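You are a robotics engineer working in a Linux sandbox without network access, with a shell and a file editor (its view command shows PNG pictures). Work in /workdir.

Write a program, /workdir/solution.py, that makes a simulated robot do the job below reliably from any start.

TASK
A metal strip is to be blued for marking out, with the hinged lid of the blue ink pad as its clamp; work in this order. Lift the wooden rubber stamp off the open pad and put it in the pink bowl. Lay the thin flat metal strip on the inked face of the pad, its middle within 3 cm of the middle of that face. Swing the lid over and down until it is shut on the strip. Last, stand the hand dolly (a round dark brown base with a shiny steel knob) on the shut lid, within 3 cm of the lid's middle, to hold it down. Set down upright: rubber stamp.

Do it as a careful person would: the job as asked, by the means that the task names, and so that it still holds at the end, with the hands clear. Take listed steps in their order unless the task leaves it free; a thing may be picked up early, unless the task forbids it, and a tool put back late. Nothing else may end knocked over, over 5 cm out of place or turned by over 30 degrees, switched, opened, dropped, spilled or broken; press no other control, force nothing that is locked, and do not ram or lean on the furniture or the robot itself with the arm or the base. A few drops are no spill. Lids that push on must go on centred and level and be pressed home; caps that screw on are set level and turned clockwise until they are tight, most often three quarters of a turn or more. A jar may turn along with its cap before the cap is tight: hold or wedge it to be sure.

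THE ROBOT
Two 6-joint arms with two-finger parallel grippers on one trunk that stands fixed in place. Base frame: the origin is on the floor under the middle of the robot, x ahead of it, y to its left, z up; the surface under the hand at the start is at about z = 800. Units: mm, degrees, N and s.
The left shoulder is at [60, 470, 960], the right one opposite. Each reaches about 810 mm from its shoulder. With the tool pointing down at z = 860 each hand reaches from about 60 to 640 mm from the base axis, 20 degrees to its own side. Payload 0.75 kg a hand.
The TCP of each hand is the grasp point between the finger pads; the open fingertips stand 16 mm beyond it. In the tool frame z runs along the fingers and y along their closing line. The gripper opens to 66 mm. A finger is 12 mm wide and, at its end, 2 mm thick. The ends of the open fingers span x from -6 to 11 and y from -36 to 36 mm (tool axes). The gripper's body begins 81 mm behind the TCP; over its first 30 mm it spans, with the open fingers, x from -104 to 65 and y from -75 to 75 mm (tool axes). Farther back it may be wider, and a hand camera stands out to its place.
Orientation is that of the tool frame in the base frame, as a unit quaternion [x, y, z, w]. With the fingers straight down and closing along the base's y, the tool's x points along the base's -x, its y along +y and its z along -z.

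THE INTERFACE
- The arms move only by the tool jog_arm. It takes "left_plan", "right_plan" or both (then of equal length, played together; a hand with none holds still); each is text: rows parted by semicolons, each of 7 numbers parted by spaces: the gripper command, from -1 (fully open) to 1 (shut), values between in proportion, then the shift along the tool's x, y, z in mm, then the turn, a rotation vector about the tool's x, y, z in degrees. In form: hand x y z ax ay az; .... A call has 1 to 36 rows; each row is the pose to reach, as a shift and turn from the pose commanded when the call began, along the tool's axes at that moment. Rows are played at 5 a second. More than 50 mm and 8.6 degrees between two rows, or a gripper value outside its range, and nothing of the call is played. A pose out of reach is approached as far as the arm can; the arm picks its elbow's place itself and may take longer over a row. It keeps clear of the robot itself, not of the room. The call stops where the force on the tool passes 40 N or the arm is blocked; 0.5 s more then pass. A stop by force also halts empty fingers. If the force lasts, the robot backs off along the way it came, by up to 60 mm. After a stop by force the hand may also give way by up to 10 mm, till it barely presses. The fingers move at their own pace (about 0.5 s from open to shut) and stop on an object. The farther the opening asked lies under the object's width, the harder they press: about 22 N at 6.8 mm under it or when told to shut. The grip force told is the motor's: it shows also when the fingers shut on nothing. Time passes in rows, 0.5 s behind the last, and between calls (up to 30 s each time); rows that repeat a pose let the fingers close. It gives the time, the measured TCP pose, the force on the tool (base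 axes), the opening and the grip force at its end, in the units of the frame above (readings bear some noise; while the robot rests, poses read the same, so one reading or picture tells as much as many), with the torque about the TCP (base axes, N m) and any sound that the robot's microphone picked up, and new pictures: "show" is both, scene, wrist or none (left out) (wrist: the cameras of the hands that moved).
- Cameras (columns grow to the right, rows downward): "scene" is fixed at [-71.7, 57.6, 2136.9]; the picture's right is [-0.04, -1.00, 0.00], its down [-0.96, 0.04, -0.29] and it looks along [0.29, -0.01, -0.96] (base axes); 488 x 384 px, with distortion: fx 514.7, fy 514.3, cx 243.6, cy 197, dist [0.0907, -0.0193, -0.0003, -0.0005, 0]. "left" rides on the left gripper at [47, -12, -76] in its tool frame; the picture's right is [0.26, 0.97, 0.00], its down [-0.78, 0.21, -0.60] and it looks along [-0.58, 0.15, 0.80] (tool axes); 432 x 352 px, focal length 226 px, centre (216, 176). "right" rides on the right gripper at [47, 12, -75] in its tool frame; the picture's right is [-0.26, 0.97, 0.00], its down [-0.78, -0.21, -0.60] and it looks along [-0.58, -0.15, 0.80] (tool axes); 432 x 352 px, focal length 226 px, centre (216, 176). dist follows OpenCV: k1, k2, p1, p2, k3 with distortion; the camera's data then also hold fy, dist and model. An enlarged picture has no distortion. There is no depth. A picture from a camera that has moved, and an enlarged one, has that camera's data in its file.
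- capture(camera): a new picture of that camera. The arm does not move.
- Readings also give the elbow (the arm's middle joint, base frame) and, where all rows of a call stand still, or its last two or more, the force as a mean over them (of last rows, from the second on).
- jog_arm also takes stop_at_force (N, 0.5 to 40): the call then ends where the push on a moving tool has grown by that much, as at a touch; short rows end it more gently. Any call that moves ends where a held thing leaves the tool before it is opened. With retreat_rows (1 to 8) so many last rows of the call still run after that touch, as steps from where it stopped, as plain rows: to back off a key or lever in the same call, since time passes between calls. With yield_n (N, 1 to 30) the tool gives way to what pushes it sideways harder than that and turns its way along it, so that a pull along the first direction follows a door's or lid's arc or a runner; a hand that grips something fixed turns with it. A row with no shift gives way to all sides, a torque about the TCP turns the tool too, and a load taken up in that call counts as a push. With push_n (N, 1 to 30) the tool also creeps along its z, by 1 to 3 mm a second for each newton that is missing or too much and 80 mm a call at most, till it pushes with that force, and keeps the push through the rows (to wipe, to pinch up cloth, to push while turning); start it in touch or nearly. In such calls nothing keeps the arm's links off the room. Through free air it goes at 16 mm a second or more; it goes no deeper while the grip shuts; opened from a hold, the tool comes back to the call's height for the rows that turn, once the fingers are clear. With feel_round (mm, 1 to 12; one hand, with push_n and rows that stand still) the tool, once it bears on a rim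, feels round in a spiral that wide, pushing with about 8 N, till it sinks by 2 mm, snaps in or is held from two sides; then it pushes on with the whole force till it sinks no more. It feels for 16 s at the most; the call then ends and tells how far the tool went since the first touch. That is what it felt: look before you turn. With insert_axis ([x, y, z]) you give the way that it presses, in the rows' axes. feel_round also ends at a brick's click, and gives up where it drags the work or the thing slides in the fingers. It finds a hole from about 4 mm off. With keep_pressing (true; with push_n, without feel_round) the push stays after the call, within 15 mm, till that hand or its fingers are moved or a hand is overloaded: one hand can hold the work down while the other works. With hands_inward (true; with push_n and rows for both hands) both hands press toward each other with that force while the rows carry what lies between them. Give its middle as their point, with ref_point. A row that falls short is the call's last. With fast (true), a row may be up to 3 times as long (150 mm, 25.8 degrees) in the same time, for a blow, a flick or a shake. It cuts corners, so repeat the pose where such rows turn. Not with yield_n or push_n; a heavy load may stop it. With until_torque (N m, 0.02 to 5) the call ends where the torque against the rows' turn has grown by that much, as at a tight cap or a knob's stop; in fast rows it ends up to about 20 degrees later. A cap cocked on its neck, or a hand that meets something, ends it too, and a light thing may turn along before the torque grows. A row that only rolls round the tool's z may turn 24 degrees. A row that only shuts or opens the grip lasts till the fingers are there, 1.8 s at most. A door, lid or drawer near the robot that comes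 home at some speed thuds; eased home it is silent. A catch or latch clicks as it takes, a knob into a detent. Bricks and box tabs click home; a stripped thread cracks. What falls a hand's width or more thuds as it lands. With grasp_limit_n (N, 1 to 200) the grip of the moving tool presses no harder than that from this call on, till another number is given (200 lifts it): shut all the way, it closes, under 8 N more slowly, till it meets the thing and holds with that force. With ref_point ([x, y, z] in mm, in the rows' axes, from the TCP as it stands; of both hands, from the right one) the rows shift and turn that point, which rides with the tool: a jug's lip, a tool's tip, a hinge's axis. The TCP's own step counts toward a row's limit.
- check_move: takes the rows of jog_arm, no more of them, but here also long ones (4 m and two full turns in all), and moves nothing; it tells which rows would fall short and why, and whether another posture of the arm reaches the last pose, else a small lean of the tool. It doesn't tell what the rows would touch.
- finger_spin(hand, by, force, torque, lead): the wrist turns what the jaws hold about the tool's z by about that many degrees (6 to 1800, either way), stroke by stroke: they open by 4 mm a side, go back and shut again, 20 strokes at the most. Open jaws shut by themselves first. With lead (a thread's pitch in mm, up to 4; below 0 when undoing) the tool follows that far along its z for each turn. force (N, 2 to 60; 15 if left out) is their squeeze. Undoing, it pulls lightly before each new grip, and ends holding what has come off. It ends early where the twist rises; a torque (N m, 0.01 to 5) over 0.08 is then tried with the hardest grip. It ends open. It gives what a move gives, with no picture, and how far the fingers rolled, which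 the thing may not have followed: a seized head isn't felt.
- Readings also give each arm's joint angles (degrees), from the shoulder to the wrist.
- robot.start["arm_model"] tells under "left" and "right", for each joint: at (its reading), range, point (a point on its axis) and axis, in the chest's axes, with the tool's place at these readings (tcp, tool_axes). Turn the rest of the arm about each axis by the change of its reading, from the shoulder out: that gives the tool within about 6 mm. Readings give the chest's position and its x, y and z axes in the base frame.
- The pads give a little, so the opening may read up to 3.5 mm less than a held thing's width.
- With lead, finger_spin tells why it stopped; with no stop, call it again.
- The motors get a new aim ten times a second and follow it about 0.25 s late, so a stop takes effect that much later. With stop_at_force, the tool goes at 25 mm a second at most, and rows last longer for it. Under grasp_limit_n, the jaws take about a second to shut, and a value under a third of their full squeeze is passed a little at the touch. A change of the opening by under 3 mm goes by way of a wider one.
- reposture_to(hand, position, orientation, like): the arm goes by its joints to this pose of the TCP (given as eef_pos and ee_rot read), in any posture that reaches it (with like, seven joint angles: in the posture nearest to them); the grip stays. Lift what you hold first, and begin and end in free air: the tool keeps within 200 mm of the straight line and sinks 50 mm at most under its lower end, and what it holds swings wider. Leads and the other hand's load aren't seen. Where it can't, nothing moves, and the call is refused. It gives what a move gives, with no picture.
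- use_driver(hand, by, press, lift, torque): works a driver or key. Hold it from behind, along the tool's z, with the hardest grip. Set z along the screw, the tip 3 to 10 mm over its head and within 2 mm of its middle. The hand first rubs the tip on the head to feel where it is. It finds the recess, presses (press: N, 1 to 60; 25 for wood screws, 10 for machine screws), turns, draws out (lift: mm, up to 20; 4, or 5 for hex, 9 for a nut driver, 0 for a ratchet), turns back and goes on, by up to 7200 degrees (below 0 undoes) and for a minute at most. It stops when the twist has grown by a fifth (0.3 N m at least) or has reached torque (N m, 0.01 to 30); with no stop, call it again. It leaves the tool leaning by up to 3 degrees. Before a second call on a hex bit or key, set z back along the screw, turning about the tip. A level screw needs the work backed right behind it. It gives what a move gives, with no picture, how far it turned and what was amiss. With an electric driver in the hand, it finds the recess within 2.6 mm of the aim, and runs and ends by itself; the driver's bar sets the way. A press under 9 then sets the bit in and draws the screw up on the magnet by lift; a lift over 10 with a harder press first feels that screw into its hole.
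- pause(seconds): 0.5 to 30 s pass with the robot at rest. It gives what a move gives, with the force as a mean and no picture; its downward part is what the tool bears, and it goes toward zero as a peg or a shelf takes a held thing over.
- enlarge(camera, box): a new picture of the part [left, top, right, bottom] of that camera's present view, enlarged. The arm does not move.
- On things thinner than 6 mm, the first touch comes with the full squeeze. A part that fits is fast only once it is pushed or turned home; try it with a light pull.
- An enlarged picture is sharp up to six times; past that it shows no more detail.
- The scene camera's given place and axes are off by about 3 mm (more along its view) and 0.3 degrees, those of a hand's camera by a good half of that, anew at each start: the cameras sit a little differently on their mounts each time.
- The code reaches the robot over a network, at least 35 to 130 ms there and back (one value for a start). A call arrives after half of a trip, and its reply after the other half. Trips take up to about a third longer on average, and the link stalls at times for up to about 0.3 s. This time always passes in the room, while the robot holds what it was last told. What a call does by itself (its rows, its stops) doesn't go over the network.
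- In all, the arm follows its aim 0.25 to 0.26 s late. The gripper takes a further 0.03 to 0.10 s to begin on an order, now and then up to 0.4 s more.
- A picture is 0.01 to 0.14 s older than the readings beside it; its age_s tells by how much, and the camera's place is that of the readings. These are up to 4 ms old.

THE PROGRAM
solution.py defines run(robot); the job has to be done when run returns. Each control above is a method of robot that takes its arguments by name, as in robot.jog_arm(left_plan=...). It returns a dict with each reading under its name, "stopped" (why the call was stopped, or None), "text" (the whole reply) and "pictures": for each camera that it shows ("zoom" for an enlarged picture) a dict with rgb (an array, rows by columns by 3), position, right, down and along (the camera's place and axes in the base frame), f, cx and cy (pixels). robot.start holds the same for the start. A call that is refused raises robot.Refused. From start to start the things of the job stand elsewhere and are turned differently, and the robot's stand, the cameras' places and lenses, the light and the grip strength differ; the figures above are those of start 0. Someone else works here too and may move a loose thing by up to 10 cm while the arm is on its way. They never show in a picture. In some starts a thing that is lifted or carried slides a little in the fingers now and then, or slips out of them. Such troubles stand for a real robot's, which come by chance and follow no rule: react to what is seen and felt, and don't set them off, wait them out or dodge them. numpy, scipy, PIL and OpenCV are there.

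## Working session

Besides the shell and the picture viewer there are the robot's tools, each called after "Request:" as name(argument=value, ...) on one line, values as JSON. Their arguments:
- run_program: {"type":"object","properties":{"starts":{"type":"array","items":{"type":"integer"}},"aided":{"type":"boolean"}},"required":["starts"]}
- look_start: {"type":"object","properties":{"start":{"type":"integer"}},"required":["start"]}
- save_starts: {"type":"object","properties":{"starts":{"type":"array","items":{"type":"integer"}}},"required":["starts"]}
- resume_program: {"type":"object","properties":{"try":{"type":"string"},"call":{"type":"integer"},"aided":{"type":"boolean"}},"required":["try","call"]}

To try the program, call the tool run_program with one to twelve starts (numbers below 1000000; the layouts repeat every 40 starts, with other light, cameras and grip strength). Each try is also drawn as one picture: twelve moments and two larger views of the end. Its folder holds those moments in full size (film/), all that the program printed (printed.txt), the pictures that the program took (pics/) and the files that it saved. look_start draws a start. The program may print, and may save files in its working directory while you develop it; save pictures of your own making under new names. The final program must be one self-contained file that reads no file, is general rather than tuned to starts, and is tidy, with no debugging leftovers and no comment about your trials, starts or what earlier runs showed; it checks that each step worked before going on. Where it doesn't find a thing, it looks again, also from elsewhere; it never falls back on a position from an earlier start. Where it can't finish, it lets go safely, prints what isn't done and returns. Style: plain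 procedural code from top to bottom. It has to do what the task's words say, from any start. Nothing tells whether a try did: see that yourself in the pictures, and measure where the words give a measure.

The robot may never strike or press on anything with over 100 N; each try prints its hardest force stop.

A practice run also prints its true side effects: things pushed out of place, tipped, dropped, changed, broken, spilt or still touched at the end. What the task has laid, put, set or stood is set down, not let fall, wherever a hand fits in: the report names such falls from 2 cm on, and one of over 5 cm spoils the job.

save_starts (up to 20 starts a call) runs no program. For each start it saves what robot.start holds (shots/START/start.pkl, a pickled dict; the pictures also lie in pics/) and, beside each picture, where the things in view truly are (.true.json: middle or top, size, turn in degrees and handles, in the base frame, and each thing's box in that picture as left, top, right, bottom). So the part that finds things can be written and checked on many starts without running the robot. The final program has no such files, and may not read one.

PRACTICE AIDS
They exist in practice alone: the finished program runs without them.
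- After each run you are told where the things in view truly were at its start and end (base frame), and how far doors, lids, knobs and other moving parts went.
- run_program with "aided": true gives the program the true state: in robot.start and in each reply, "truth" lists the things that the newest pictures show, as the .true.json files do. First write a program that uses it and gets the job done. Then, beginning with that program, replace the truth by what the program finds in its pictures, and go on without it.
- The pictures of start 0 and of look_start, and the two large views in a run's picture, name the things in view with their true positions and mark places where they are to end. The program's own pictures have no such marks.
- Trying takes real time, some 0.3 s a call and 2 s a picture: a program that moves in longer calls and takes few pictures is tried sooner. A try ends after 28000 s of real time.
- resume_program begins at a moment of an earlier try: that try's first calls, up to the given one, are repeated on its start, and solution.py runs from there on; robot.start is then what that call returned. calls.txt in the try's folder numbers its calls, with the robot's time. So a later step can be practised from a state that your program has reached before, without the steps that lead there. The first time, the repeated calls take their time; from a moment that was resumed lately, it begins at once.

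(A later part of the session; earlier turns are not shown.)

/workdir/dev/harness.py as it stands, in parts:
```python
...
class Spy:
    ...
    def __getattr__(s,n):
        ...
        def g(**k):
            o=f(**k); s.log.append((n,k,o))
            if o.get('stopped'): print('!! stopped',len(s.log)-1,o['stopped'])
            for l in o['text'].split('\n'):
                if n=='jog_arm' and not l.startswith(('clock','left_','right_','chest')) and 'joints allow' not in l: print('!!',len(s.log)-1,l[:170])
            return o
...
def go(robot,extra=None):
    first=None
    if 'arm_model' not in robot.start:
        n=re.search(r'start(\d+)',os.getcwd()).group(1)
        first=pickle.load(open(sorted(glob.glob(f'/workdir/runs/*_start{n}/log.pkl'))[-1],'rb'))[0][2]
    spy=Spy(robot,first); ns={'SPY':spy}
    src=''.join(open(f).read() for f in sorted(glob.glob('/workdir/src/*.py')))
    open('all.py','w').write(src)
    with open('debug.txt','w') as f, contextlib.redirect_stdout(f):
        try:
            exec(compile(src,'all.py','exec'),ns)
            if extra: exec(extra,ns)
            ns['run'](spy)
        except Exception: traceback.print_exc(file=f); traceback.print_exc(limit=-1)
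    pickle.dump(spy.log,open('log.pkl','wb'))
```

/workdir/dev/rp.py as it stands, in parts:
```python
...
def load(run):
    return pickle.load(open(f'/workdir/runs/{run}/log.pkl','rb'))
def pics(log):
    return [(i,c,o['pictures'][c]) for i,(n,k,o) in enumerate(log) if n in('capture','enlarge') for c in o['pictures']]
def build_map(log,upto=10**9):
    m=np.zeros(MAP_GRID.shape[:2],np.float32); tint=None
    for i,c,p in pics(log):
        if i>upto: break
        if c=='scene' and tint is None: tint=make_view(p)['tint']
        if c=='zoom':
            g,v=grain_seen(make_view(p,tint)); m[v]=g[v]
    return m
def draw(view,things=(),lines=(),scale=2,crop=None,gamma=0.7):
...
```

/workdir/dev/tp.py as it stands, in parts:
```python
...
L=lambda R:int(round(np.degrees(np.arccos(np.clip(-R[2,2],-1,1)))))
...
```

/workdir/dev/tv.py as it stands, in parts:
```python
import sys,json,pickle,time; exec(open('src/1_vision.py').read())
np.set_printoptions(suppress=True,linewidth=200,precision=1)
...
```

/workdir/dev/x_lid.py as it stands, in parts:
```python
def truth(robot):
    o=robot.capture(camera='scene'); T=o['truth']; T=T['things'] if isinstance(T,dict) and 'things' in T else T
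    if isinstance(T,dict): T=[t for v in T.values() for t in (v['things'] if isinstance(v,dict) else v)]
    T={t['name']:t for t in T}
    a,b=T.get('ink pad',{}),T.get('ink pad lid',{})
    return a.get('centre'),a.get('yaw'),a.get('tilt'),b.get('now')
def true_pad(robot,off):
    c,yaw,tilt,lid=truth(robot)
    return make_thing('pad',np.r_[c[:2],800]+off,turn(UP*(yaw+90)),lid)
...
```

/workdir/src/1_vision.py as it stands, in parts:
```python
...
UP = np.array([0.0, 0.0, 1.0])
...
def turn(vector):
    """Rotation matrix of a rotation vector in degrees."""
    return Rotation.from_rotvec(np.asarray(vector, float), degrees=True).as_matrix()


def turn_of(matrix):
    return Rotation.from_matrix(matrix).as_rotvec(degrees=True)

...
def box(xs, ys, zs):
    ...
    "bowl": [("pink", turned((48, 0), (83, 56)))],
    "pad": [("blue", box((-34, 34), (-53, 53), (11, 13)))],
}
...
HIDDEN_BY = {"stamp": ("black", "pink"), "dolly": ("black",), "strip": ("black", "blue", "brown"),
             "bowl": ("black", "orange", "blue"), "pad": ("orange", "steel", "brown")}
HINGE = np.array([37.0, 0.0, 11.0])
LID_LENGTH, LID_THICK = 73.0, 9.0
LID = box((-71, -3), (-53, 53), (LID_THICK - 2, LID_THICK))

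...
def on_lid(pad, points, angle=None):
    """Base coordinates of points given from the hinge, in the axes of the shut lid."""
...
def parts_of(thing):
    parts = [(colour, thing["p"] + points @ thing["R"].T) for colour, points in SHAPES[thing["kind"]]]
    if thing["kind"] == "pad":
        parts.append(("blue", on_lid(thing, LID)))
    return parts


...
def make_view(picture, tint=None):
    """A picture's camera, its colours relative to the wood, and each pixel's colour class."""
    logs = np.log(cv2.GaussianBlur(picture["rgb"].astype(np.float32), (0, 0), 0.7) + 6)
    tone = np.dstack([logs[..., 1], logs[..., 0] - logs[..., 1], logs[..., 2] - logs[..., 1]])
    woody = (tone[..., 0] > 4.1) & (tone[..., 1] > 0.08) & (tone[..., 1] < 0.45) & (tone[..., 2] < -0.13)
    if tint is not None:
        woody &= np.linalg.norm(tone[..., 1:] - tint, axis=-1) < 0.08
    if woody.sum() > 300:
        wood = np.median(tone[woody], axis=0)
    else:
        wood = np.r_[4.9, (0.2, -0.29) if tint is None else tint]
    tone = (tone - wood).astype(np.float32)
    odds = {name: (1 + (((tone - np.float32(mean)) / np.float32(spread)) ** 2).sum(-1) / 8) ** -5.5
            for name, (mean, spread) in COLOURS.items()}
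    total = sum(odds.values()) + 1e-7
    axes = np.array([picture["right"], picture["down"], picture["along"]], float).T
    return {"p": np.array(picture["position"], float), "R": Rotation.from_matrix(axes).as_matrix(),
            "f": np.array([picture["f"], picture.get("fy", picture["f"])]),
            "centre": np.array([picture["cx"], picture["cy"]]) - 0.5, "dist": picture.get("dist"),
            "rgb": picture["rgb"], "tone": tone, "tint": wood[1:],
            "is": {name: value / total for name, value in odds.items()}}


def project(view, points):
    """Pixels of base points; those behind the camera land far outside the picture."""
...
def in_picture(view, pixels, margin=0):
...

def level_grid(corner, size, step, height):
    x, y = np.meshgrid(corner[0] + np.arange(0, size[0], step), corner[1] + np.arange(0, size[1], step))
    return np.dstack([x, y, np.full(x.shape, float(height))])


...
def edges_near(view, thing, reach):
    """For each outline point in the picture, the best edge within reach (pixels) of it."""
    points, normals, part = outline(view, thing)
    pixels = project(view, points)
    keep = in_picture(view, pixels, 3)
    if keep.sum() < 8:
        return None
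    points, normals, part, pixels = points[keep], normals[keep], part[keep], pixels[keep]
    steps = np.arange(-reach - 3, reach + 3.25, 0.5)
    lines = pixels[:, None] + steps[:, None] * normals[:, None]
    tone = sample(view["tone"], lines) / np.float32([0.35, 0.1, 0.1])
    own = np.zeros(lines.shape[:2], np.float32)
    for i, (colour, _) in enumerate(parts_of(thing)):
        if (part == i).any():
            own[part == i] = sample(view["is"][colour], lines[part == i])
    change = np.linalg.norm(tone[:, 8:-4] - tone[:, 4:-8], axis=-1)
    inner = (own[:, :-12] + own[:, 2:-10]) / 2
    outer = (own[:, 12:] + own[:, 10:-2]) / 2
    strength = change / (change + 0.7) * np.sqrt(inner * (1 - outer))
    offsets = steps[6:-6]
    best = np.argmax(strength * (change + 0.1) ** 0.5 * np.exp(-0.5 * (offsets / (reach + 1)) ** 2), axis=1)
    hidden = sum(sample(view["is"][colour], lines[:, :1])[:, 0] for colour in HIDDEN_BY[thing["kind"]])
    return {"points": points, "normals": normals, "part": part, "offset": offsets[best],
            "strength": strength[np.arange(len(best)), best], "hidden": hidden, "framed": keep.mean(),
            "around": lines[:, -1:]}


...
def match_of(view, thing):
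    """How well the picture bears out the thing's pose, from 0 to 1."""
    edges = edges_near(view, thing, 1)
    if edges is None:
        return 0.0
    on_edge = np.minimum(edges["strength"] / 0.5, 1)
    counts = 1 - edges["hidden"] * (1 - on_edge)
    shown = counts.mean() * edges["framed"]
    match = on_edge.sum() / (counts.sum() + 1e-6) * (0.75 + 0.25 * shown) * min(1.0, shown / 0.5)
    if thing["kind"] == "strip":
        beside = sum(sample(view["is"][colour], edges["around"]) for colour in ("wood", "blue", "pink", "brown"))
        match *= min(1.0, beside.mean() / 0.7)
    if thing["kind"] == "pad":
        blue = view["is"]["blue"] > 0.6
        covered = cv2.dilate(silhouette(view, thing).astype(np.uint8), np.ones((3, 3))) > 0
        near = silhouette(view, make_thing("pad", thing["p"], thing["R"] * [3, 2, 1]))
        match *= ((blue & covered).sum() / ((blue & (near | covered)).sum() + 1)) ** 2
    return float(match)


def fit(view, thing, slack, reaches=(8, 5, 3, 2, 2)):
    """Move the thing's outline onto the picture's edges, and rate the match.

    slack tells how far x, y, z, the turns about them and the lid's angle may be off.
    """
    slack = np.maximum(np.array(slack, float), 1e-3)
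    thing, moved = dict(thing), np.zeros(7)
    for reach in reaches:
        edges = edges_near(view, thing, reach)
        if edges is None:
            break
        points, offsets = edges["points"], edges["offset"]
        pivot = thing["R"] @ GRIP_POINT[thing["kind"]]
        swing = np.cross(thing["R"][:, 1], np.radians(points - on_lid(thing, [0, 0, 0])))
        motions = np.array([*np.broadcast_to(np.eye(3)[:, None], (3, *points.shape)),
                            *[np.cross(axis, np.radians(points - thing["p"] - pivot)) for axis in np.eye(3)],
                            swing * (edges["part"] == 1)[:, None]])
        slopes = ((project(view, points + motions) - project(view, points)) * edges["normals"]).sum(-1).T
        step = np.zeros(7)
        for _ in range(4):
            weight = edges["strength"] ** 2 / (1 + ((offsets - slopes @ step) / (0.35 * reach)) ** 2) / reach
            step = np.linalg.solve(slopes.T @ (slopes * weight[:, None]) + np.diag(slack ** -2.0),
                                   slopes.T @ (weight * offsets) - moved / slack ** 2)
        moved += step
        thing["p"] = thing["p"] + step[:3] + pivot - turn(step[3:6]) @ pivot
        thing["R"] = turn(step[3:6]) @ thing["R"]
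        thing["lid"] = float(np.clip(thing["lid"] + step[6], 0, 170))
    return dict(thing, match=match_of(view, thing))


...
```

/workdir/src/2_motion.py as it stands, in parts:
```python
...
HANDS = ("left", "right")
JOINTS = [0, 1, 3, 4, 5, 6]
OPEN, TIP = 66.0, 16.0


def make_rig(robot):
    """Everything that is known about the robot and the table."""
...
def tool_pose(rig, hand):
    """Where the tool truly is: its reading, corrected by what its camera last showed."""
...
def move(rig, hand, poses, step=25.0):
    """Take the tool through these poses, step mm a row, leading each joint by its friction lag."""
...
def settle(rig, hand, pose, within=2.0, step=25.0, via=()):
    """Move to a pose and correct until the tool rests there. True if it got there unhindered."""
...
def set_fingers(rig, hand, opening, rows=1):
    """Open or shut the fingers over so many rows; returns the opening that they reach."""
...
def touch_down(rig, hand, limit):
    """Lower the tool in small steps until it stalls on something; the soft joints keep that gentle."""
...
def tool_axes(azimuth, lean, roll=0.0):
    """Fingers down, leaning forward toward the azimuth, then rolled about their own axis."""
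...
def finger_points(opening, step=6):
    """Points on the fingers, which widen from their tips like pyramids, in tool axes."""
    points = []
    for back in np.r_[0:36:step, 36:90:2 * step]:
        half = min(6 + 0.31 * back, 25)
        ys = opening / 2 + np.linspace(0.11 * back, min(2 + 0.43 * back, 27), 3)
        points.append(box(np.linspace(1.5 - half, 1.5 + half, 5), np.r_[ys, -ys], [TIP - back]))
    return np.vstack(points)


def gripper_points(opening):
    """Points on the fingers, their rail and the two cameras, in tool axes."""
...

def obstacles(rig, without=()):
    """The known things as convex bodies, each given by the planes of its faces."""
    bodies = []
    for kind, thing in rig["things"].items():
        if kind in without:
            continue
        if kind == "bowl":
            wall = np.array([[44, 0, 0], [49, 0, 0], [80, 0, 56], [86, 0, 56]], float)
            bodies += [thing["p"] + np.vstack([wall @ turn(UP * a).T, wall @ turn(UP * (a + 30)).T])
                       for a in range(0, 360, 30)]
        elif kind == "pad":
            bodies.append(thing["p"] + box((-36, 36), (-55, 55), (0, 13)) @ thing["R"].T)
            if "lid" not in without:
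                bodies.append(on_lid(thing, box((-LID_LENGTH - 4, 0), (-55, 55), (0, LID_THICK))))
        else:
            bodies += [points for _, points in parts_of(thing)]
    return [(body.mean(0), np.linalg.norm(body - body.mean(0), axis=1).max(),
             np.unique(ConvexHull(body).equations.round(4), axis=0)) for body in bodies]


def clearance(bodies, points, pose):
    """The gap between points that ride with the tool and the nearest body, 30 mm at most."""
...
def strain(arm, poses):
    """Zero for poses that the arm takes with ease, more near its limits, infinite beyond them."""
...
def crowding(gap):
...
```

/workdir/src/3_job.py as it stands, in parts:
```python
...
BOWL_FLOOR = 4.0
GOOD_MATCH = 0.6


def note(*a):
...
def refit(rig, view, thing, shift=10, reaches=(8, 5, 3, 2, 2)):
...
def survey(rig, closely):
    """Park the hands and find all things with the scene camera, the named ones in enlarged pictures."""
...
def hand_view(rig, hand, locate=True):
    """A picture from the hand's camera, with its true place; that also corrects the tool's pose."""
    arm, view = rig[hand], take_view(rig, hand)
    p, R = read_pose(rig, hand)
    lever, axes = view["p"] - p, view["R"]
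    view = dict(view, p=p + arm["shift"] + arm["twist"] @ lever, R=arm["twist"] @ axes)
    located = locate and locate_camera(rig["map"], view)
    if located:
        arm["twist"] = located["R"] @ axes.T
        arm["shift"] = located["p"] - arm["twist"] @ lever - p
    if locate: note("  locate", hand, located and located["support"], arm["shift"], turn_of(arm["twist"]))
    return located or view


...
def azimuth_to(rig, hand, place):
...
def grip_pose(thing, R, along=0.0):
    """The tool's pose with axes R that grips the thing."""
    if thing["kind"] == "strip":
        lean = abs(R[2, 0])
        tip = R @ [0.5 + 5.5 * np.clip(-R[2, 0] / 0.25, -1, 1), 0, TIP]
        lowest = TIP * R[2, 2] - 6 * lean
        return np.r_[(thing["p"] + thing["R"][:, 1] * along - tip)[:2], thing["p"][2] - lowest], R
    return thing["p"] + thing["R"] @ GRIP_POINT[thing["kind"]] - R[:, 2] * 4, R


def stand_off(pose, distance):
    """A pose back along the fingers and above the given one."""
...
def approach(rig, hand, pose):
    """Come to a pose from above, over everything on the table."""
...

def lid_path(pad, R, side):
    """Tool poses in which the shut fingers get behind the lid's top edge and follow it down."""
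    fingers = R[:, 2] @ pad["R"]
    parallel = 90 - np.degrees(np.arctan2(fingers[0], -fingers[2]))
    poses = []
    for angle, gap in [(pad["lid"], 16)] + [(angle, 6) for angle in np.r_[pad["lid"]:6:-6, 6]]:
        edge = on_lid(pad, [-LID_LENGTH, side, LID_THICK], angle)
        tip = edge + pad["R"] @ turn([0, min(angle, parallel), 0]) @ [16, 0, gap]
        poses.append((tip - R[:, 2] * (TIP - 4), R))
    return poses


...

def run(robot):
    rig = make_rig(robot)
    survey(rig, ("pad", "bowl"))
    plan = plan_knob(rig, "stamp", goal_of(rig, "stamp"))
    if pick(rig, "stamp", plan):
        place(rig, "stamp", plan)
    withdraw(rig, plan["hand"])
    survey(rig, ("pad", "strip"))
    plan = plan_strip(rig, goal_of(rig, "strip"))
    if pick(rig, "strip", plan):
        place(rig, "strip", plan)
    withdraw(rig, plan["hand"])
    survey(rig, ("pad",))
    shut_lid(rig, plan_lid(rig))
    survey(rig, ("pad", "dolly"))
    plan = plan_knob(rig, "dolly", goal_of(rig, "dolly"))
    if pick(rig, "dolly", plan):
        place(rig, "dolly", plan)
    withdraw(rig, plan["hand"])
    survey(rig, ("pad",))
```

View /workdir/dev/a.png

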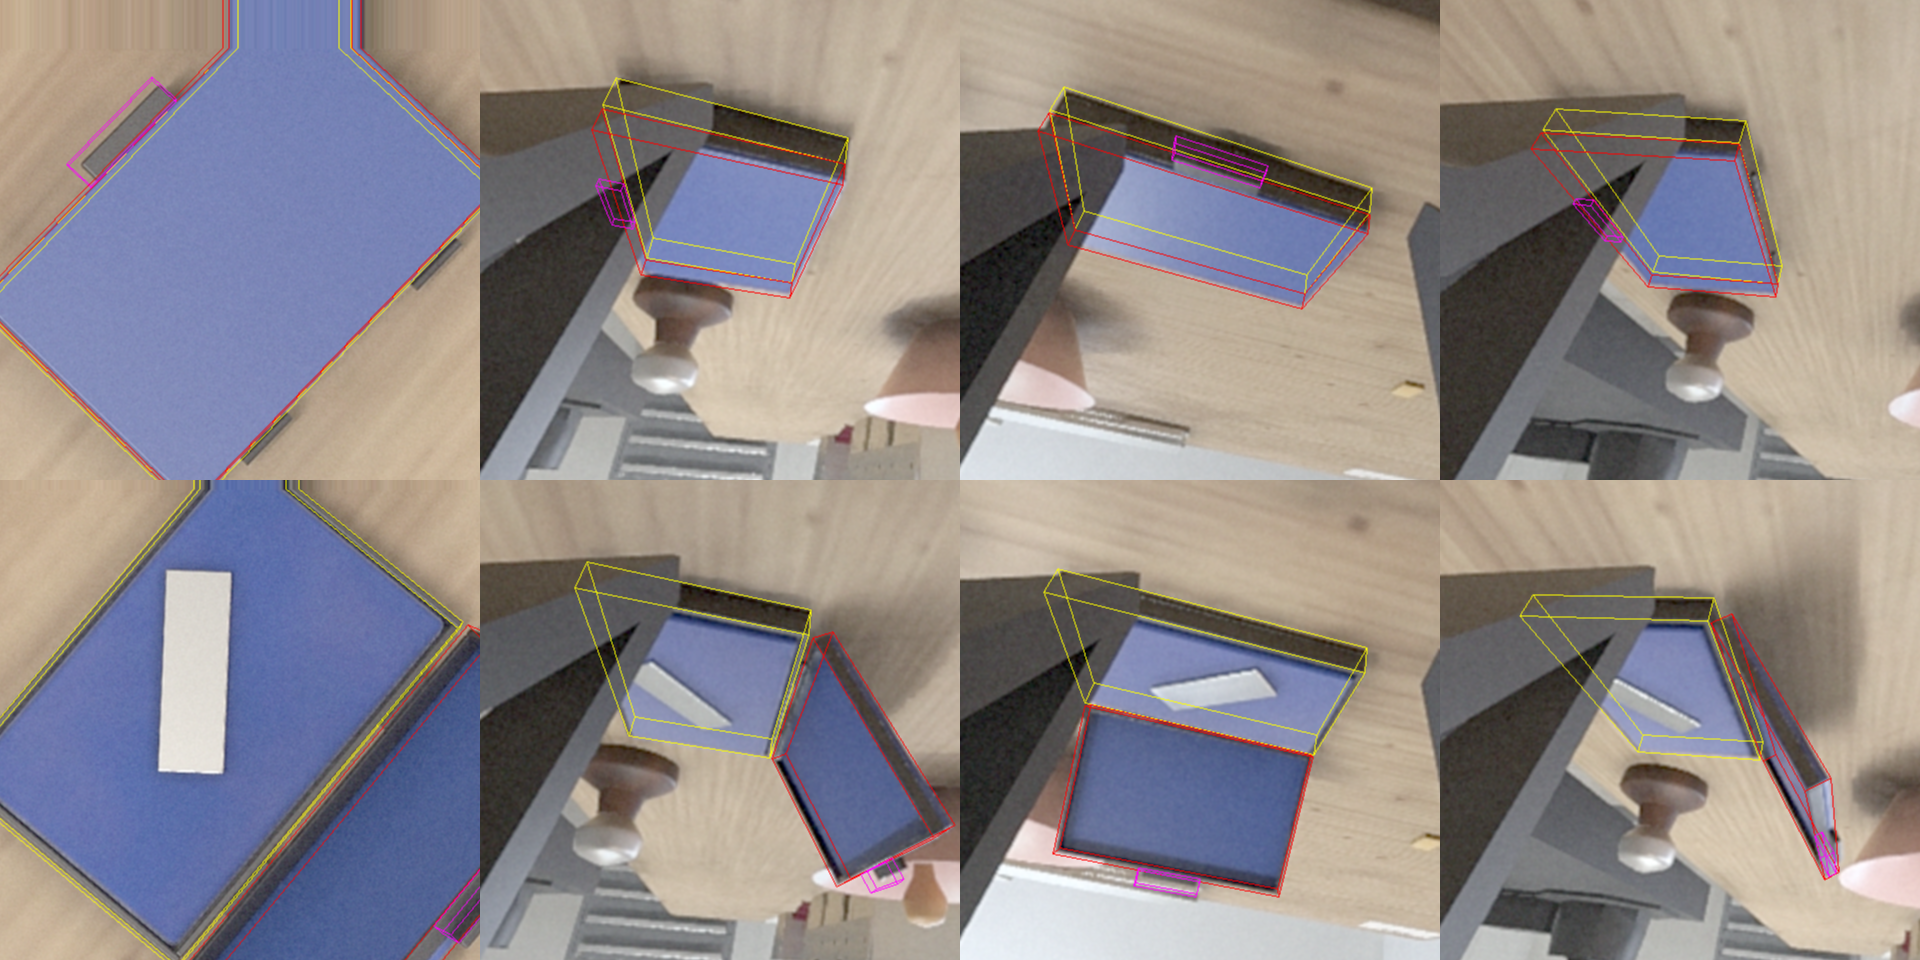

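```bash
cd /workdir && cat > dev/v2.py <<'E'
exec(open('dev/rp.py').read())
COL={'wood':(120,170,210),'blue':(255,60,0),'brown':(20,40,140),'orange':(0,140,255),'pink':(220,150,255),'steel':(255,255,255),'black':(0,0,0)}
def classes(v): return sum(v['is'][k][...,None]*np.array(c,float) for k,c in COL.items()).astype(np.uint8)
if __name__=='__main__':
    ims=[]
    for a in sys.argv[1:]:
        run,n=a.split(':'); P=pics(load(run)); i,c,p=[q for q in P if q[0]>=int(n)][0]
        first=[q for q in P if q[1]==('scene' if c=='zoom' else c)][0][2]
        v=make_view(p,make_view(first)['tint'])
        ims.append(cv2.resize(np.vstack([p['rgb'][:,:,::-1],classes(v)]),(330,540),interpolation=cv2.INTER_AREA))
    cv2.imwrite('dev/a.png',np.hstack(ims))
E
python3 dev/v2.py 013_start3:9 014_start3:12 006_start0:70 012_start18:59 012_start2:45
```

```text
(no output)
```

View /workdir/dev/a.png

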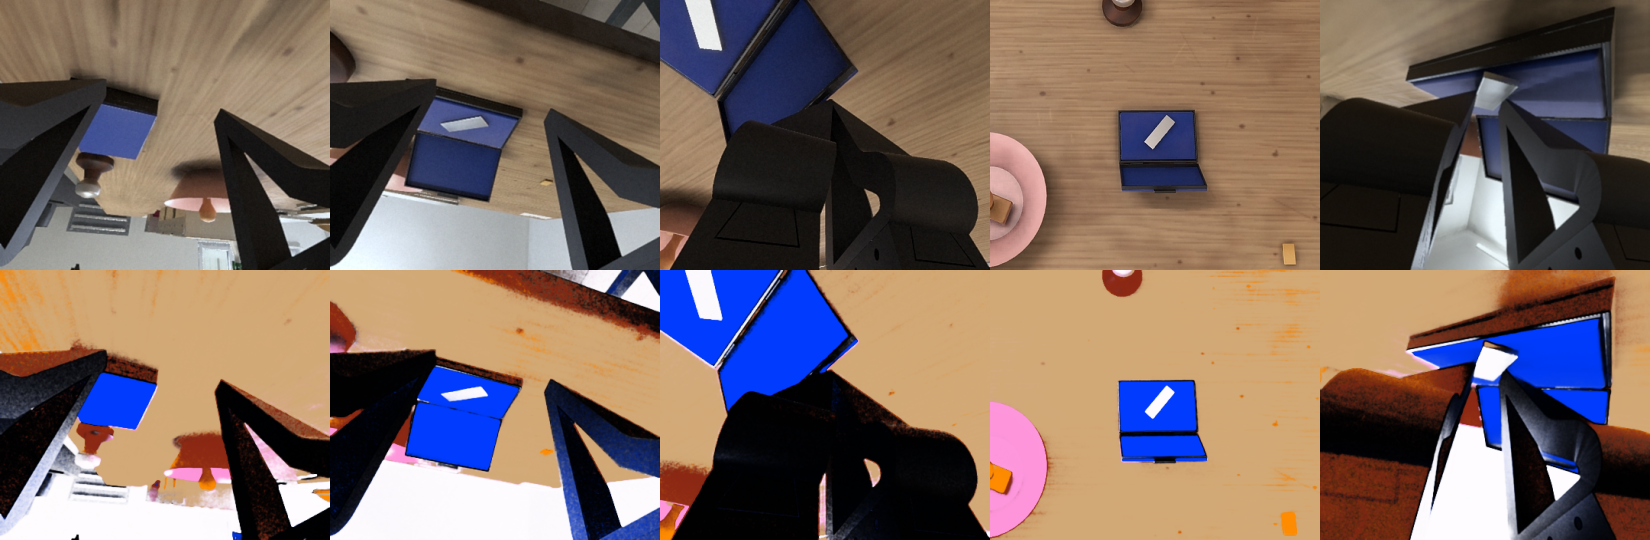

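```bash
cd /workdir && python3 - <<'E'
s=open('src/1_vision.py').read()
def rep(a,b):
    global s
    assert s.count(a)==1,(s.count(a),a); s=s.replace(a,b)
rep('''    "pad": [("blue", box((-34, 34), (-53, 53), (11, 13)))],''','''    "pad": [("blue", box((-33.5, 33.5), (-52.5, 52.5), (11, 13))),
            ("dark", box((-36, 36), (-55, 55), (0, 11)))],''')
rep('''LID_LENGTH, LID_THICK = 73.0, 9.0
LID = box((-71, -3), (-53, 53), (LID_THICK - 2, LID_THICK))''','''LID_LENGTH, LID_THICK, TAB_LENGTH = 73.0, 8.0, 6.0
LID = [box((-LID_LENGTH, -1), (-55, 55), (0, LID_THICK)),
       box((-LID_LENGTH - TAB_LENGTH, -LID_LENGTH), (-14, 14), (LID_THICK - 3, LID_THICK))]''')
rep('''        parts.append(("blue", on_lid(thing, LID)))''','''        parts += [("dark", on_lid(thing, points)) for points in LID]''')
rep('''"pad": ("orange", "steel", "brown")}''','''"pad": ("orange", "steel", "black", "brown")}''')
rep('''    total = sum(odds.values()) + 1e-7
''','''    total = sum(odds.values()) + 1e-7
    odds["dark"] = odds["blue"] + odds["black"] + odds["brown"]
''')
rep('''"tint": wood[1:],
''','''"tint": wood[1:], "fingers": [],
''')
rep('''swing * (edges["part"] == 1)[:, None]''','''swing * (edges["part"] > 1)[:, None]''')
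rep('''def level_grid(''','''def in_sight(view, points):
    """Which points lie in the picture and are not behind the fingers."""
    rays = (points - view["p"]) @ view["R"]
    seen = in_picture(view, project(view, points), 3)
    for planes in view["fingers"]:
        slope = rays @ planes[:, :3].T + 1e-9
        cut = -planes[:, 3] / slope
        seen &= np.where(slope < 0, cut, 0).max(1) > np.where(slope > 0, cut, 1).min(1).clip(None, 1)
    return seen


def level_grid(''')
rep('''    keep = in_picture(view, pixels, 3)
''','''    keep = in_sight(view, points)
''')
rep('''min(1.0, shown / 0.5)''','''min(1.0, shown / (0.25 if view["fingers"] else 0.5))''')
rep('''        match *= ((blue & covered).sum() / ((blue & (near | covered)).sum() + 1)) ** 2
''','''        match *= min(1.0, (blue & covered).sum() / (covered.sum() + 1) / (0.1 if view["fingers"] else 0.3))
        if not view["fingers"]:
            match *= ((blue & covered).sum() / ((blue & (near | covered)).sum() + 1)) ** 2
''')
open('src/1_vision.py','w').write(s)
s=open('src/3_job.py').read()
rep('''    lever, axes = view["p"] - p, view["R"]
''','''    lever, axes = view["p"] - p, view["R"]
    fingers = finger_points(rig["now"][hand + "_width"])
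    view["fingers"] = [planes_of((fingers[fingers[:, 1] * side > 0] @ R.T - lever) @ axes) - [0, 0, 0, 1]
                       for side in (-1, 1)]
''')
open('src/3_job.py','w').write(s)
s=open('src/2_motion.py').read()
rep('''             np.unique(ConvexHull(body).equations.round(4), axis=0)) for body in bodies]''','''             planes_of(body)) for body in bodies]''')
rep('''def obstacles(''','''def planes_of(points):
    return np.unique(ConvexHull(points).equations.round(4), axis=0)


def obstacles(''')
rep('''            bodies.append(thing["p"] + box((-36, 36), (-55, 55), (0, 13)) @ thing["R"].T)
            if "lid" not in without:
                bodies.append(on_lid(thing, box((-LID_LENGTH - 4, 0), (-55, 55), (0, LID_THICK))))
''','''            bodies += [points for _, points in parts_of(thing)[:2 if "lid" in without else 4]]
''')
rep("ys = opening / 2 + np.linspace(0.11 * back,","ys = max(opening, 0.2) / 2 + np.linspace(0.11 * back,")
open('src/2_motion.py','w').write(s)
E
cat dev/tv.py; cat > dev/v3.py <<'E'
exec(open('dev/rp.py').read())
def hv(log,i,c,p):
    now=[o for n,k,o in log[:i] if 'left_eef_pos' in o][-1]
    first=[q for q in pics(log) if q[1]==c][0][2]
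    rig=make_rig(types.SimpleNamespace(start=log[0][2],capture=lambda camera:{'pictures':{c:p}})); rig['now']=now; rig['map']=build_map(log,i); rig['tint'][c]=make_view(first)['tint']
    return rig,hand_view(rig,c)
if __name__=='__main__':
  ims=[]
  for a in sys.argv[1:]:
    run,n=a.split(':'); log=load(run); i,c,p=[q for q in pics(log) if q[0]>=int(n)][0]
    rig,v=hv(log,i,c,p)
    im=draw(v,scale=1,gamma=0.5)
    u=np.stack(np.meshgrid(np.arange(432),np.arange(352)),-1).reshape(-1,2)
    pts=v['p']+np.c_[(u-v['centre'])/v['f'],np.ones(len(u))]@v['R'].T*400
    m=in_sight(v,pts).reshape(352,432).astype(np.uint8)
    cv2.drawContours(im,cv2.findContours(m,cv2.RETR_LIST,cv2.CHAIN_APPROX_NONE)[0],-1,(0,255,0),1); ims.append(im)
  cv2.imwrite('dev/a.png',np.hstack(ims))
E
python3 dev/v3.py 014_start3:12 006_start0:70 012_start2:45 012_start2:14
```

```text
import sys,json,pickle,time; exec(open('src/1_vision.py').read())
np.set_printoptions(suppress=True,linewidth=200,precision=1)
N={'pad':'ink pad','stamp':'rubber stamp','strip':'aluminium offcut','dolly':'hand dolly','bowl':'pink bowl'}
for s in map(int,sys.argv[1:]):
    P=pickle.load(open(f'shots/{s}/start.pkl','rb'))['pictures']['scene']; T={t['name']:t.get('centre',t.get('top')) for t in json.load(open(f'shots/{s}/pics/000_scene.true.json'))['things']}
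    t0=time.time(); v=make_view(P); o=f'{s:2d}'; off=None
    for k in N:
        t=search(v,k,813 if k=='stamp' else 800)
        if t is None: o+=f' {k} none';continue
        e=t['p'][:2]-T[N[k]][:2] if N[k] in T else np.zeros(2)*np.nan
        if off is None: off=e
        else: e=e-off
        o+=f" | {k} {e[0]:.1f},{e[1]:.1f} m{t['match']:.2f}"+(f" y{(heading(t['R'][:,0])+90)%(360 if k=='pad' else 180)-90:.0f}" if k in('pad','stamp','strip') else '')+(f" l{t['lid']:.0f}" if k=='pad' else '')
    print(o,f'{time.time()-t0:.1f}s')
  locate left 112 [-7.  -5.4  2.5] [-1.9 -1.1 -1.7]
  locate left 136 [-0.8 -7.8  2.8] [-1.4 -0.4 -1.8]
  locate left None [0. 0. 0.] [0. 0. 0.]
  locate right 121 [-0.9 -2.3 -4.4] [-2.2 -0.4  2.3]
```

View /workdir/dev/a.png

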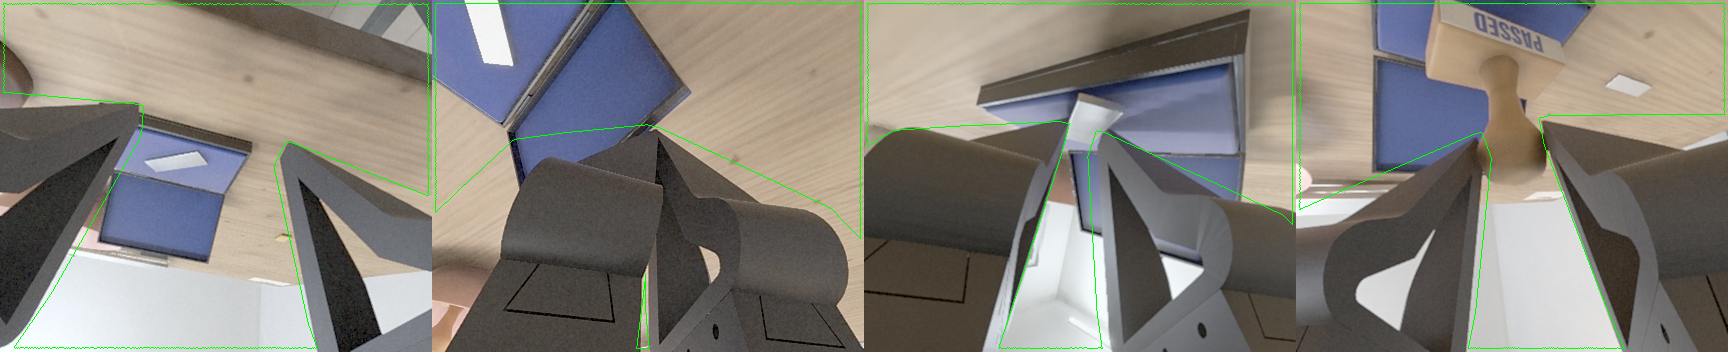

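```bash
cd /workdir && cat > dev/v4.py <<'E'
exec(open('dev/rp.py').read())
from scipy.optimize import minimize
D=[]
for run in ('006_start0','006_start3','012_start2','012_start18','012_start6','012_start5','011_start0'):
    log=load(run)
    for i,c,p in pics(log):
        if c not in HANDS: continue
        now=[o for n,k,o in log[:i] if 'left_eef_pos' in o][-1]
        v=make_view(p); P=np.array(now[c+'_eef_pos']); R=Rotation.from_quat(now[c+'_ee_rot']).as_matrix()
        v['p']=R.T@(v['p']-P); v['R']=R.T@v['R']
        w=now[c+'_width']
        if w>30 and w<33: continue
        D.append((v,w,v['is']['wood']+v['is']['pink']+v['is']['orange']>0.8,(v['tone'][...,0]<-1.0)&(v['is']['blue']<0.3)))
print(len(D),[round(d[1]) for d in D])
def pts(q,w,side):
    x0,hw,sx,si,t,so,z,sx2=q
    return np.array([[x,side*(w/2+y),z-b] for b in (0,45) for x in (x0-hw-sx2*b,x0+hw+sx*b) for y in (si*b,t+so*b)])
def cost(q):
    e=0
    for v,w,free,dark in D:
        m=np.zeros(free.shape,np.uint8); roi=m.copy()
        for side in (-1,1):
            cv2.fillConvexPoly(m,cv2.convexHull((project(v,pts(q,w,side))*16).round().astype(np.int32)),255,cv2.LINE_AA,4)
            a=project(v,np.array([0,side*(w/2+2),10.])); cv2.circle(roi,(int(a[0]),int(a[1])),70,1,-1)
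        m=m/255.; roi=roi>0
        e+=(m[free&roi]).sum()+0.5*((1-m)[dark&roi]).sum()
    return e/len(D)
q=np.array([1.5,6,.31,.11,2,.43,16,.31]); sc=np.array([1,1,.05,.05,1,.05,1,.05])
print(cost(q))
r=minimize(lambda u:cost(q+u*sc)+3*(u**2).sum(),np.zeros(8),method='Powell',options=dict(maxfev=350,xtol=.05))
np.set_printoptions(precision=3); print(q+r.x*sc,r.fun)
E
time python3 dev/v4.py
```

```text
81 [66, 66, 66, 28, 28, 28, 66, 36, 15, 15, 15, 66, 0, 0, 0, 0, 66, 66, 35, 35, 35, 66, 66, 27, 27, 27, 66, 36, 15, 15, 15, 66, 0, 0, 0, 0, 0, 66, 66, 35, 35, 35, 66, 66, 28, 28, 28, 66, 36, 15, 15, 15, 66, 66, 28, 28, 28, 66, 36, 15, 15, 15, 66, 66, 36, 36, 15, 15, 15, 66, 36, 15, 15, 15, 66, 0, 0, 0, 0, 0, 0]
1234.219438392641
[ 2.59   3.825  0.236  0.079  1.872  0.429 15.66   0.275] 873.6849100514745
real	0m12.699s
user	0m11.773s
sys	0m0.705s
```

```bash
cd /workdir && python3 - <<'E'
def rep(a,b):
    global s
    assert s.count(a)==1,(s.count(a),a); s=s.replace(a,b)
s=open('src/2_motion.py').read()
rep('''        half = min(6 + 0.31 * back, 25)''','''        half = min(4 + FLANK * back, 21)''')
rep('''np.linspace(0.11 * back, min''','''np.linspace(0.08 * back, min''')
rep('''np.linspace(1.5 - half, 1.5 + half, 5)''','''np.linspace(2.5 - half, 2.5 + half, 5)''')
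rep('''OPEN, TIP = 66.0, 16.0
''','''OPEN, TIP, FLANK = 66.0, 16.0, 0.25
TIP_CORNER = np.array([6.5, 0.0, TIP])
''')
open('src/2_motion.py','w').write(s)
s=open('src/3_job.py').read()
rep('''        lean = abs(R[2, 0])
        tip = R @ [0.5 + 5.5 * np.clip(-R[2, 0] / 0.25, -1, 1), 0, TIP]
        lowest = TIP * R[2, 2] - 6 * lean
''','''        tip = R @ [2.5 + 3 * np.clip(-R[2, 0] / 0.3, -1, 1), 0, TIP]
        lowest = (R @ TIP_CORNER)[2]
''')
a=s.index('def lid_path'); b=s.index('def run(')
s=s[:a]+'''def pushing_axes(pad, azimuth, lean):
    """Tool axes with this lean, rolled so that the fingers' flank lies square against the lid's edge."""
    z = tool_axes(azimuth, lean)[:, 2]
    x = np.cross(pad["R"][:, 1], z)
    x /= np.linalg.norm(x)
    return np.c_[x, np.cross(z, x), z]


def lid_pose(pad, R, angle, overlap, gap):
    """The pose in which the shut fingers reach overlap mm past the lid's tab, gap mm off it."""
    flank = R @ [-FLANK, 0, 1] @ pad["R"]
    parallel = np.degrees(np.arctan2(-flank[2], flank[0]))
    offset = turn([0, min(angle - parallel, 0), 0]) @ flank * overlap + turn([0, min(angle, parallel), 0]) @ UP * gap
    return on_lid(pad, [-LID_LENGTH - TAB_LENGTH, 0, LID_THICK], angle) + pad["R"] @ offset - R @ TIP_CORNER, R


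def raising_path(pad, R, press=PRESS):
    """Poses that draw the lid up past the vertical; the fingers rise along the tab, or the light pad would slide."""
    angles = np.linspace(pad["lid"], 82, 7)
    return [lid_pose(pad, R, pad["lid"], 36, 7)] + [lid_pose(pad, R, angle, overlap, -press)
                                                    for angle, overlap in zip(angles, np.linspace(28, 16, 7))]


def lowering_path(pad, first, last):
    """Poses that bring the lid from where it stands down to just above the pad."""
    shares = np.linspace(0, 1, 10)
    return [lid_pose(pad, turn(turn_of(last @ first.T) * share) @ first, pad["lid"] * (1 - share) + 5 * share,
                     16 + 10 * share, 0) for share in shares]


def plan_lid(rig):
    pad, bodies, points = rig["things"]["pad"], obstacles(rig, ["pad", "strip"]), gripper_points(0)
    upright = dict(pad, lid=min(pad["lid"], 82))
    plans = []
    for hand in HANDS:
        radial = azimuth_to(rig, hand, pad["p"])
        choices = [(lean, pushing_axes(pad, radial + aside, lean))
                   for lean in range(0, 64, 4) for aside in (0, -15, 15, -30, 30)[:5 if lean else 1]]
        firsts, lasts = [], []
        for lean, R in choices:
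            forward_lean = np.degrees(np.arctan2(R[:, 2] @ pad["R"][:, 0], -R[2, 2]))
            path = raising_path(pad, R) if pad["lid"] > 95 else lowering_path(upright, R, R)[:1]
            for poses, ranked, cost in (([stand_off(path[0], 25), *path[::3]], firsts, forward_lean + lean / 3),
                                        (lowering_path(upright, R, R)[3::3], lasts, lean / 2)):
                cost += strain(rig[hand], poses)
                if np.isfinite(cost):
                    ranked.append((cost + crowding(min(clearance(bodies, points, pose) for pose in poses)), R))
        if firsts and lasts:
            first, last = (min(ranked, key=lambda choice: choice[0]) for ranked in (firsts, lasts))
            plans.append({"cost": first[0] + last[0], "hand": hand, "first": first[1], "last": last[1]})
    return min((plan for plan in plans if np.isfinite(plan["cost"])), key=lambda plan: plan["cost"], default=None)


def shut_lid(rig, plan):
    hand, pad, R = plan["hand"], rig["things"]["pad"], plan["first"]
    note("lid", hand, plan["cost"], "first", R[:, 2] * 100, "last", plan["last"][:, 2] * 100, TRUTH())
    rig[hand]["opening"] = OPEN
    approach(rig, hand, (on_lid(pad, [-LID_LENGTH, 0, 0]) + UP * 45 - pad["R"][:, 0] * 40, R))
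    seen = refit(rig, hand_view(rig, hand), pad, 15, (14, 8, 5, 3, 2))
    note("  hand", seen["p"] - pad["p"], seen["lid"], seen["match"])
    path = raising_path(pad, R)
    set_fingers(rig, hand, 0.0)
    settle(rig, hand, path[0], 2.5, 12, [stand_off(path[0], 25)])
    seen = refit(rig, hand_view(rig, hand), pad, 5, (8, 5, 3, 2))
    note("  near", seen["p"] - pad["p"], seen["lid"], seen["match"], TRUTH())
    settle(rig, hand, path[0], 1.5, 12)
    for pose in path[1:]:
        move(rig, hand, [pose], 2.5)
        note("   ", tool_pose(rig, hand)[0] - pose[0], TRUTH())
    seen = refit(rig, hand_view(rig, hand), dict(pad, lid=82.0), 8, (14, 8, 5, 3, 2))
    note("  upright", seen["p"] - pad["p"], seen["lid"], seen["match"])
    path = lowering_path(seen if seen["match"] > GOOD_MATCH else dict(pad, lid=82.0), R, plan["last"])
    for k in (0, 3, 6, 9):
        move(rig, hand, path[k:k + 3], 4)
        note("   ", tool_pose(rig, hand)[0] - path[k:k + 3][-1][0], TRUTH())
    note("  touch", touch_down(rig, hand, 25), tool_pose(rig, hand)[0] - path[-1][0], TRUTH())
    move(rig, hand, [stand_off(tool_pose(rig, hand), 50)], 15)
    rig[hand]["opening"] = OPEN


'''+s[b:]
rep('''GOOD_MATCH = 0.6
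''','''GOOD_MATCH = 0.6
PRESS = 2.0
''')
open('src/3_job.py','w').write(s)
s=open('dev/harness.py').read()
rep("ns={'SPY':spy}","ns={'SPY':spy,'TRUTH':lambda:truth(robot)}")
rep("def go(","""def truth(robot):
    if 'truth' not in robot.start: return ''
    T=robot.capture(camera='scene')['truth']; T=T['things'] if isinstance(T,dict) and 'things' in T else T
    if isinstance(T,dict): T=[t for v in T.values() for t in (v['things'] if isinstance(v,dict) else v)]
    T={t['name']:t for t in T}
    a,b=T.get('ink pad',{}),T.get('ink pad lid',{})
    return a.get('centre'),a.get('yaw'),a.get('tilt'),b.get('now')
def go(""")
rep("'joints allow' not in l","'joints allow' not in l and not l.startswith(('stops so far','stopped in'))")
open('dev/harness.py','w').write(s)
s=open('dev/tp.py').read()
rep("""f"{L(p['R'])} {p['side']}\"""","""f"{L(p['first'])} x{np.degrees(np.arctan2(p['first'][0,2],-p['first'][2,2])):.0f}/{L(p['last'])}\"""")
open('dev/tp.py','w').write(s)
E
python3 dev/tp.py 0 1 2 4 5 6 9 11 18 26 34 35 38; python3 dev/tv.py 0 1 2 3 6 8 18 25 30 34 | cut -c1-60
cat > dev/x_lid2.py <<'E'
def run(robot):
    rig = make_rig(robot)
    survey(rig, ("pad","bowl"))
    shut_lid(rig, plan_lid(rig))
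    survey(rig, ("pad",))
E
cat > solution.py <<'E'
import sys; sys.path.insert(0,'/workdir/dev')
import harness
def run(robot): harness.go(robot,open('/workdir/dev/x_lid2.py').read())
E
```

```text
 0 stamp r c 32 32/32 | strip l c  0  0/ 0 | lid l c  3 4 x2/0 | dolly l c  0  0/ 0 0.5s
 1 stamp r c 59 48/48 | strip l c  0  0/ 0 | lid l c 31 36 x15/4 | dolly l c  6  4/ 4 0.5s
 2 stamp r c 37 36/36 | strip l c 44 36/48 | lid r c109 60 x58/32 | dolly r c 42 32/32 0.3s
 4 stamp r c 50 48/48 | strip l c 10  0/16 | lid l c 62 52 x35/20 | dolly r c 52 44/44 0.4s
 5 stamp l c122 64/64 | strip l c  0  0/ 0 | lid l c 19 24 x11/0 | dolly l c 13 12/12 0.5s
 6 stamp l c127 60/60 | strip l c 28 24/24 | lid l c114 60 x51/32 | dolly l c 32 28/28 0.3s
 9 stamp r c 34 32/32 | strip l c 24 24/24 | lid l c 66 52 x32/24 | dolly l c 24 24/24 0.4s
11 stamp r c 37 36/36 | strip l c 24 24/24 | lid l c 57 48 x31/20 | dolly r c 51 40/40 0.4s
18 stamp r c 53 44/44 | strip l c 52  8/24 | lid l c 89 60 x45/28 | dolly l c 28 28/28 0.4s
26 stamp r c 40 40/40 | strip None | lid r c108 60 x58/32 | dolly r c 42 32/32 0.3s
34 stamp r c 36 36/36 | strip l c 67 44/44 | lid r c 51 44 x27/16 | dolly r c 18 16/16 0.4s
35 stamp r c 44 44/44 | strip l c 40 36/36 | lid l c 73 56 x40/24 | dolly r c 55 44/44 0.4s
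38 stamp r c 48 48/48 | strip l c 28  0/24 | lid l c 92 60 x45/28 | dolly l c 52 44/44 0.4s
 0 | pad 1.6,-5.4 m0.92 y1 l116 | stamp 2.5,-0.2 m0.90 y-0 |
 1 | pad 0.9,6.1 m1.00 y0 l119 | stamp -0.2,0.1 m0.94 y0 | s
 2 | pad -1.9,-1.8 m1.00 y0 l121 | stamp -0.5,0.1 m0.95 y-1 
 3 | pad -0.1,4.5 m0.99 y-1 l121 | stamp 0.0,0.3 m0.96 y-1 |
 6 | pad -2.0,0.5 m1.00 y-0 l120 | stamp 0.1,1.1 m0.96 y-0 |
 8 | pad 1.4,1.0 m1.00 y0 l119 | stamp -0.6,-0.3 m0.98 y1 | 
18 | pad 2.7,-1.6 m0.97 y-0 l120 | stamp -0.6,0.3 m0.96 y0 |
25 | pad 4.1,-7.3 m0.97 y-0 l117 | stamp 0.3,-0.1 m0.94 y-0 
30 | pad 1.0,5.0 m0.97 y-0 l121 | stamp -1.0,0.3 m0.95 y-0 |
34 | pad 1.1,-3.9 m0.99 y-1 l121 | stamp -0.0,0.0 m0.95 y-1 
```

Request:
resume_program(try="012_start18", call=58, aided=true)

```text
start 18: the program ran to its end; ended at 115 s after 45 calls; force stops 0; side effects: none; picture: runs/015_start18/film.png
truly, at the start (base frame, mm): rubber stamp middle [548.0, 50.0, 851.0], turned -90.0 degrees; pink bowl top [644.0, -189.0, 804.0], turned 10.0 degrees; aluminium offcut middle [490.0, 71.0, 801.0], turned -90.0 degrees; ink pad middle [558.0, 50.0, 806.0], turned -90.0 degrees; ink pad lid middle [619.0, 50.0, 841.0], turned to 120.6 degrees (shut 0.0, open 170.0); hand dolly middle [363.0, -1.0, 831.0], turned -176.0 degrees; pink bowl middle [644.0, -189.0, 828.0], turned 10.0 degrees
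truly, at the end (base frame, mm): rubber stamp middle [649.0, -187.0, 842.0], turned -111.0 degrees; aluminium offcut middle [542.0, 53.0, 814.0], turned -38.0 degrees; ink pad middle [544.0, 48.0, 806.0], turned -88.0 degrees; ink pad lid middle [607.0, 50.0, 840.0], turned to 122.6 degrees (shut 0.0, open 170.0); hand dolly middle [363.0, -1.0, 831.0], turned -176.0 degrees
truly, parts that move: ink pad lid turns from 0 (shut) to 170 (open) degrees: 120.6 at the start, 120.6 to 126.4 on the way, 122.6 at the end
```

Request:
resume_program(try="012_start2", call=57, aided=true)

```text
start 2: the program ran to its end; ended at 117 s after 50 calls; force stops 0; side effects: none; picture: runs/016_start2/film.png
truly, at the start (base frame, mm): rubber stamp middle [561.0, -50.0, 851.0], turned -90.0 degrees; pink bowl top [699.0, -232.0, 804.0], turned 154.0 degrees; aluminium offcut middle [582.0, 106.0, 801.0], turned -90.0 degrees; ink pad middle [571.0, -50.0, 806.0], turned -90.0 degrees; ink pad lid middle [632.0, -50.0, 841.0], turned to 120.6 degrees (shut 0.0, open 170.0); hand dolly middle [353.0, -182.0, 831.0], turned -114.0 degrees; pink bowl middle [699.0, -232.0, 828.0], turned 154.0 degrees
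truly, at the end (base frame, mm): rubber stamp middle [700.0, -229.0, 842.0], turned -110.0 degrees; aluminium offcut middle [552.0, -50.0, 814.0], turned -46.0 degrees; ink pad middle [566.0, -48.0, 806.0], turned -90.0 degrees; ink pad lid middle [631.0, -49.0, 837.0], turned to 128.4 degrees (shut 0.0, open 170.0); hand dolly middle [353.0, -182.0, 831.0], turned -114.0 degrees
truly, parts that move: ink pad lid turns from 0 (shut) to 170 (open) degrees: 120.6 at the start, 120.6 to 128.4 on the way, 128.4 at the end
```

```bash
cd /workdir && for d in $(ls -d runs/* | tail -2); do echo $d; grep -v "scene [bds]" $d/debug.txt | cut -c1-170; done
```

```text
runs/015_start18
  scene pad [558.3  45.2 800. ] 0.7 121.0 1.0
lid left 93.7 first [ 49.1 -71.3 -50. ] last [ 40.3 -34.4 -84.8] ([556.0, 47.0, 806.0], -89.0, 0, 122.0)
  locate left None [0. 0. 0.] [0. 0. 0.]
  hand [0. 0. 0.] 121.0 0.0
  locate left None [0. 0. 0.] [0. 0. 0.]
  near [0. 0. 0.] 121.0 0.0 ([556.0, 47.0, 806.0], -89.0, 0, 122.0)
    [-0.2 -0.5  3.3] ([552.0, 46.0, 806.0], -88.0, 0, 126.2)
    [0.9 1.5 0.2] ([551.0, 46.0, 806.0], -87.0, 0, 126.4)
    [-0.   0.3 -0. ] ([549.0, 46.0, 806.0], -87.0, 0, 124.3)
    [-0.5 -0.9 -1.3] ([547.0, 46.0, 806.0], -87.0, 0, 122.3)
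    [0.2 0.9 0.5] ([547.0, 46.0, 806.0], -87.0, 0, 122.3)
    [ 0.3 -0.4  0.8] ([547.0, 46.0, 806.0], -87.0, 0, 122.3)
    [ 0.3  0.  -0.2] ([547.0, 46.0, 806.0], -87.0, 0, 122.3)
  locate left None [0. 0. 0.] [0. 0. 0.]
  upright [0. 0. 0.] 82.0 0.0
    [-1.9  0.2 -1. ] ([547.0, 46.0, 806.0], -87.0, 0, 122.3)
    [ 1.3 -0.4  0.7] ([547.0, 46.0, 806.0], -87.0, 0, 122.3)
    [-1.4  0.9 -1. ] ([547.0, 46.0, 806.0], -87.0, 0, 122.3)
    [ 1.3 -0.4  0.4] ([547.0, 46.0, 806.0], -87.0, 0, 122.3)
  touch True [ 3.2 -2.7 -7.5] ([547.0, 46.0, 806.0], -87.0, 0, 122.5)
  scene pad [546.5  46.3 800. ] 1.5 121.71 1.0
runs/016_start2
  scene pad [570.5 -51.  800. ] -0.4 120.73 0.89
lid right 107.2 first [ 78.9  35.8 -50. ] last [ 41.   33.6 -84.8] ([573.0, -49.0, 806.0], -90.0, 0, 121.1)
  locate right None [0. 0. 0.] [0. 0. 0.]
  hand [0. 0. 0.] 120.73 0.0
  locate right None [0. 0. 0.] [0. 0. 0.]
  near [0. 0. 0.] 120.73 0.0 ([566.0, -48.0, 806.0], -90.0, 0, 127.7)
    [-0.5  0.6  0.2] ([566.0, -48.0, 806.0], -90.0, 0, 128.0)
    [-1.4  0.6  0.5] ([566.0, -48.0, 806.0], -90.0, 0, 128.1)
    [ 0.6 -0.3  0.6] ([566.0, -48.0, 806.0], -90.0, 0, 128.1)
    [-0.2 -0.9 -0.8] ([566.0, -48.0, 806.0], -90.0, 0, 128.1)
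    [0.  0.5 0.2] ([566.0, -48.0, 806.0], -90.0, 0, 128.1)
    [-0.1  0.7 -0.2] ([566.0, -48.0, 806.0], -90.0, 0, 128.1)
    [-1.1 -0.9  0. ] ([566.0, -48.0, 806.0], -90.0, 0, 128.1)
  locate right None [0. 0. 0.] [0. 0. 0.]
  upright [0. 0. 0.] 82.0 0.0
    [0.8 0.2 1.4] ([566.0, -48.0, 806.0], -90.0, 0, 128.1)
    [-0.7  0.3 -0.9] ([566.0, -48.0, 806.0], -90.0, 0, 128.1)
    [-1.2  0.4 -0.5] ([566.0, -48.0, 806.0], -90.0, 0, 128.1)
    [ 0.3 -0.6 -0.4] ([566.0, -48.0, 806.0], -90.0, 0, 128.1)
  touch True [ 4.2  2.4 -1.8] ([566.0, -48.0, 806.0], -90.0, 0, 128.1)
  scene pad [563.7 -50.9 800. ] -0.3 127.78 0.88
```

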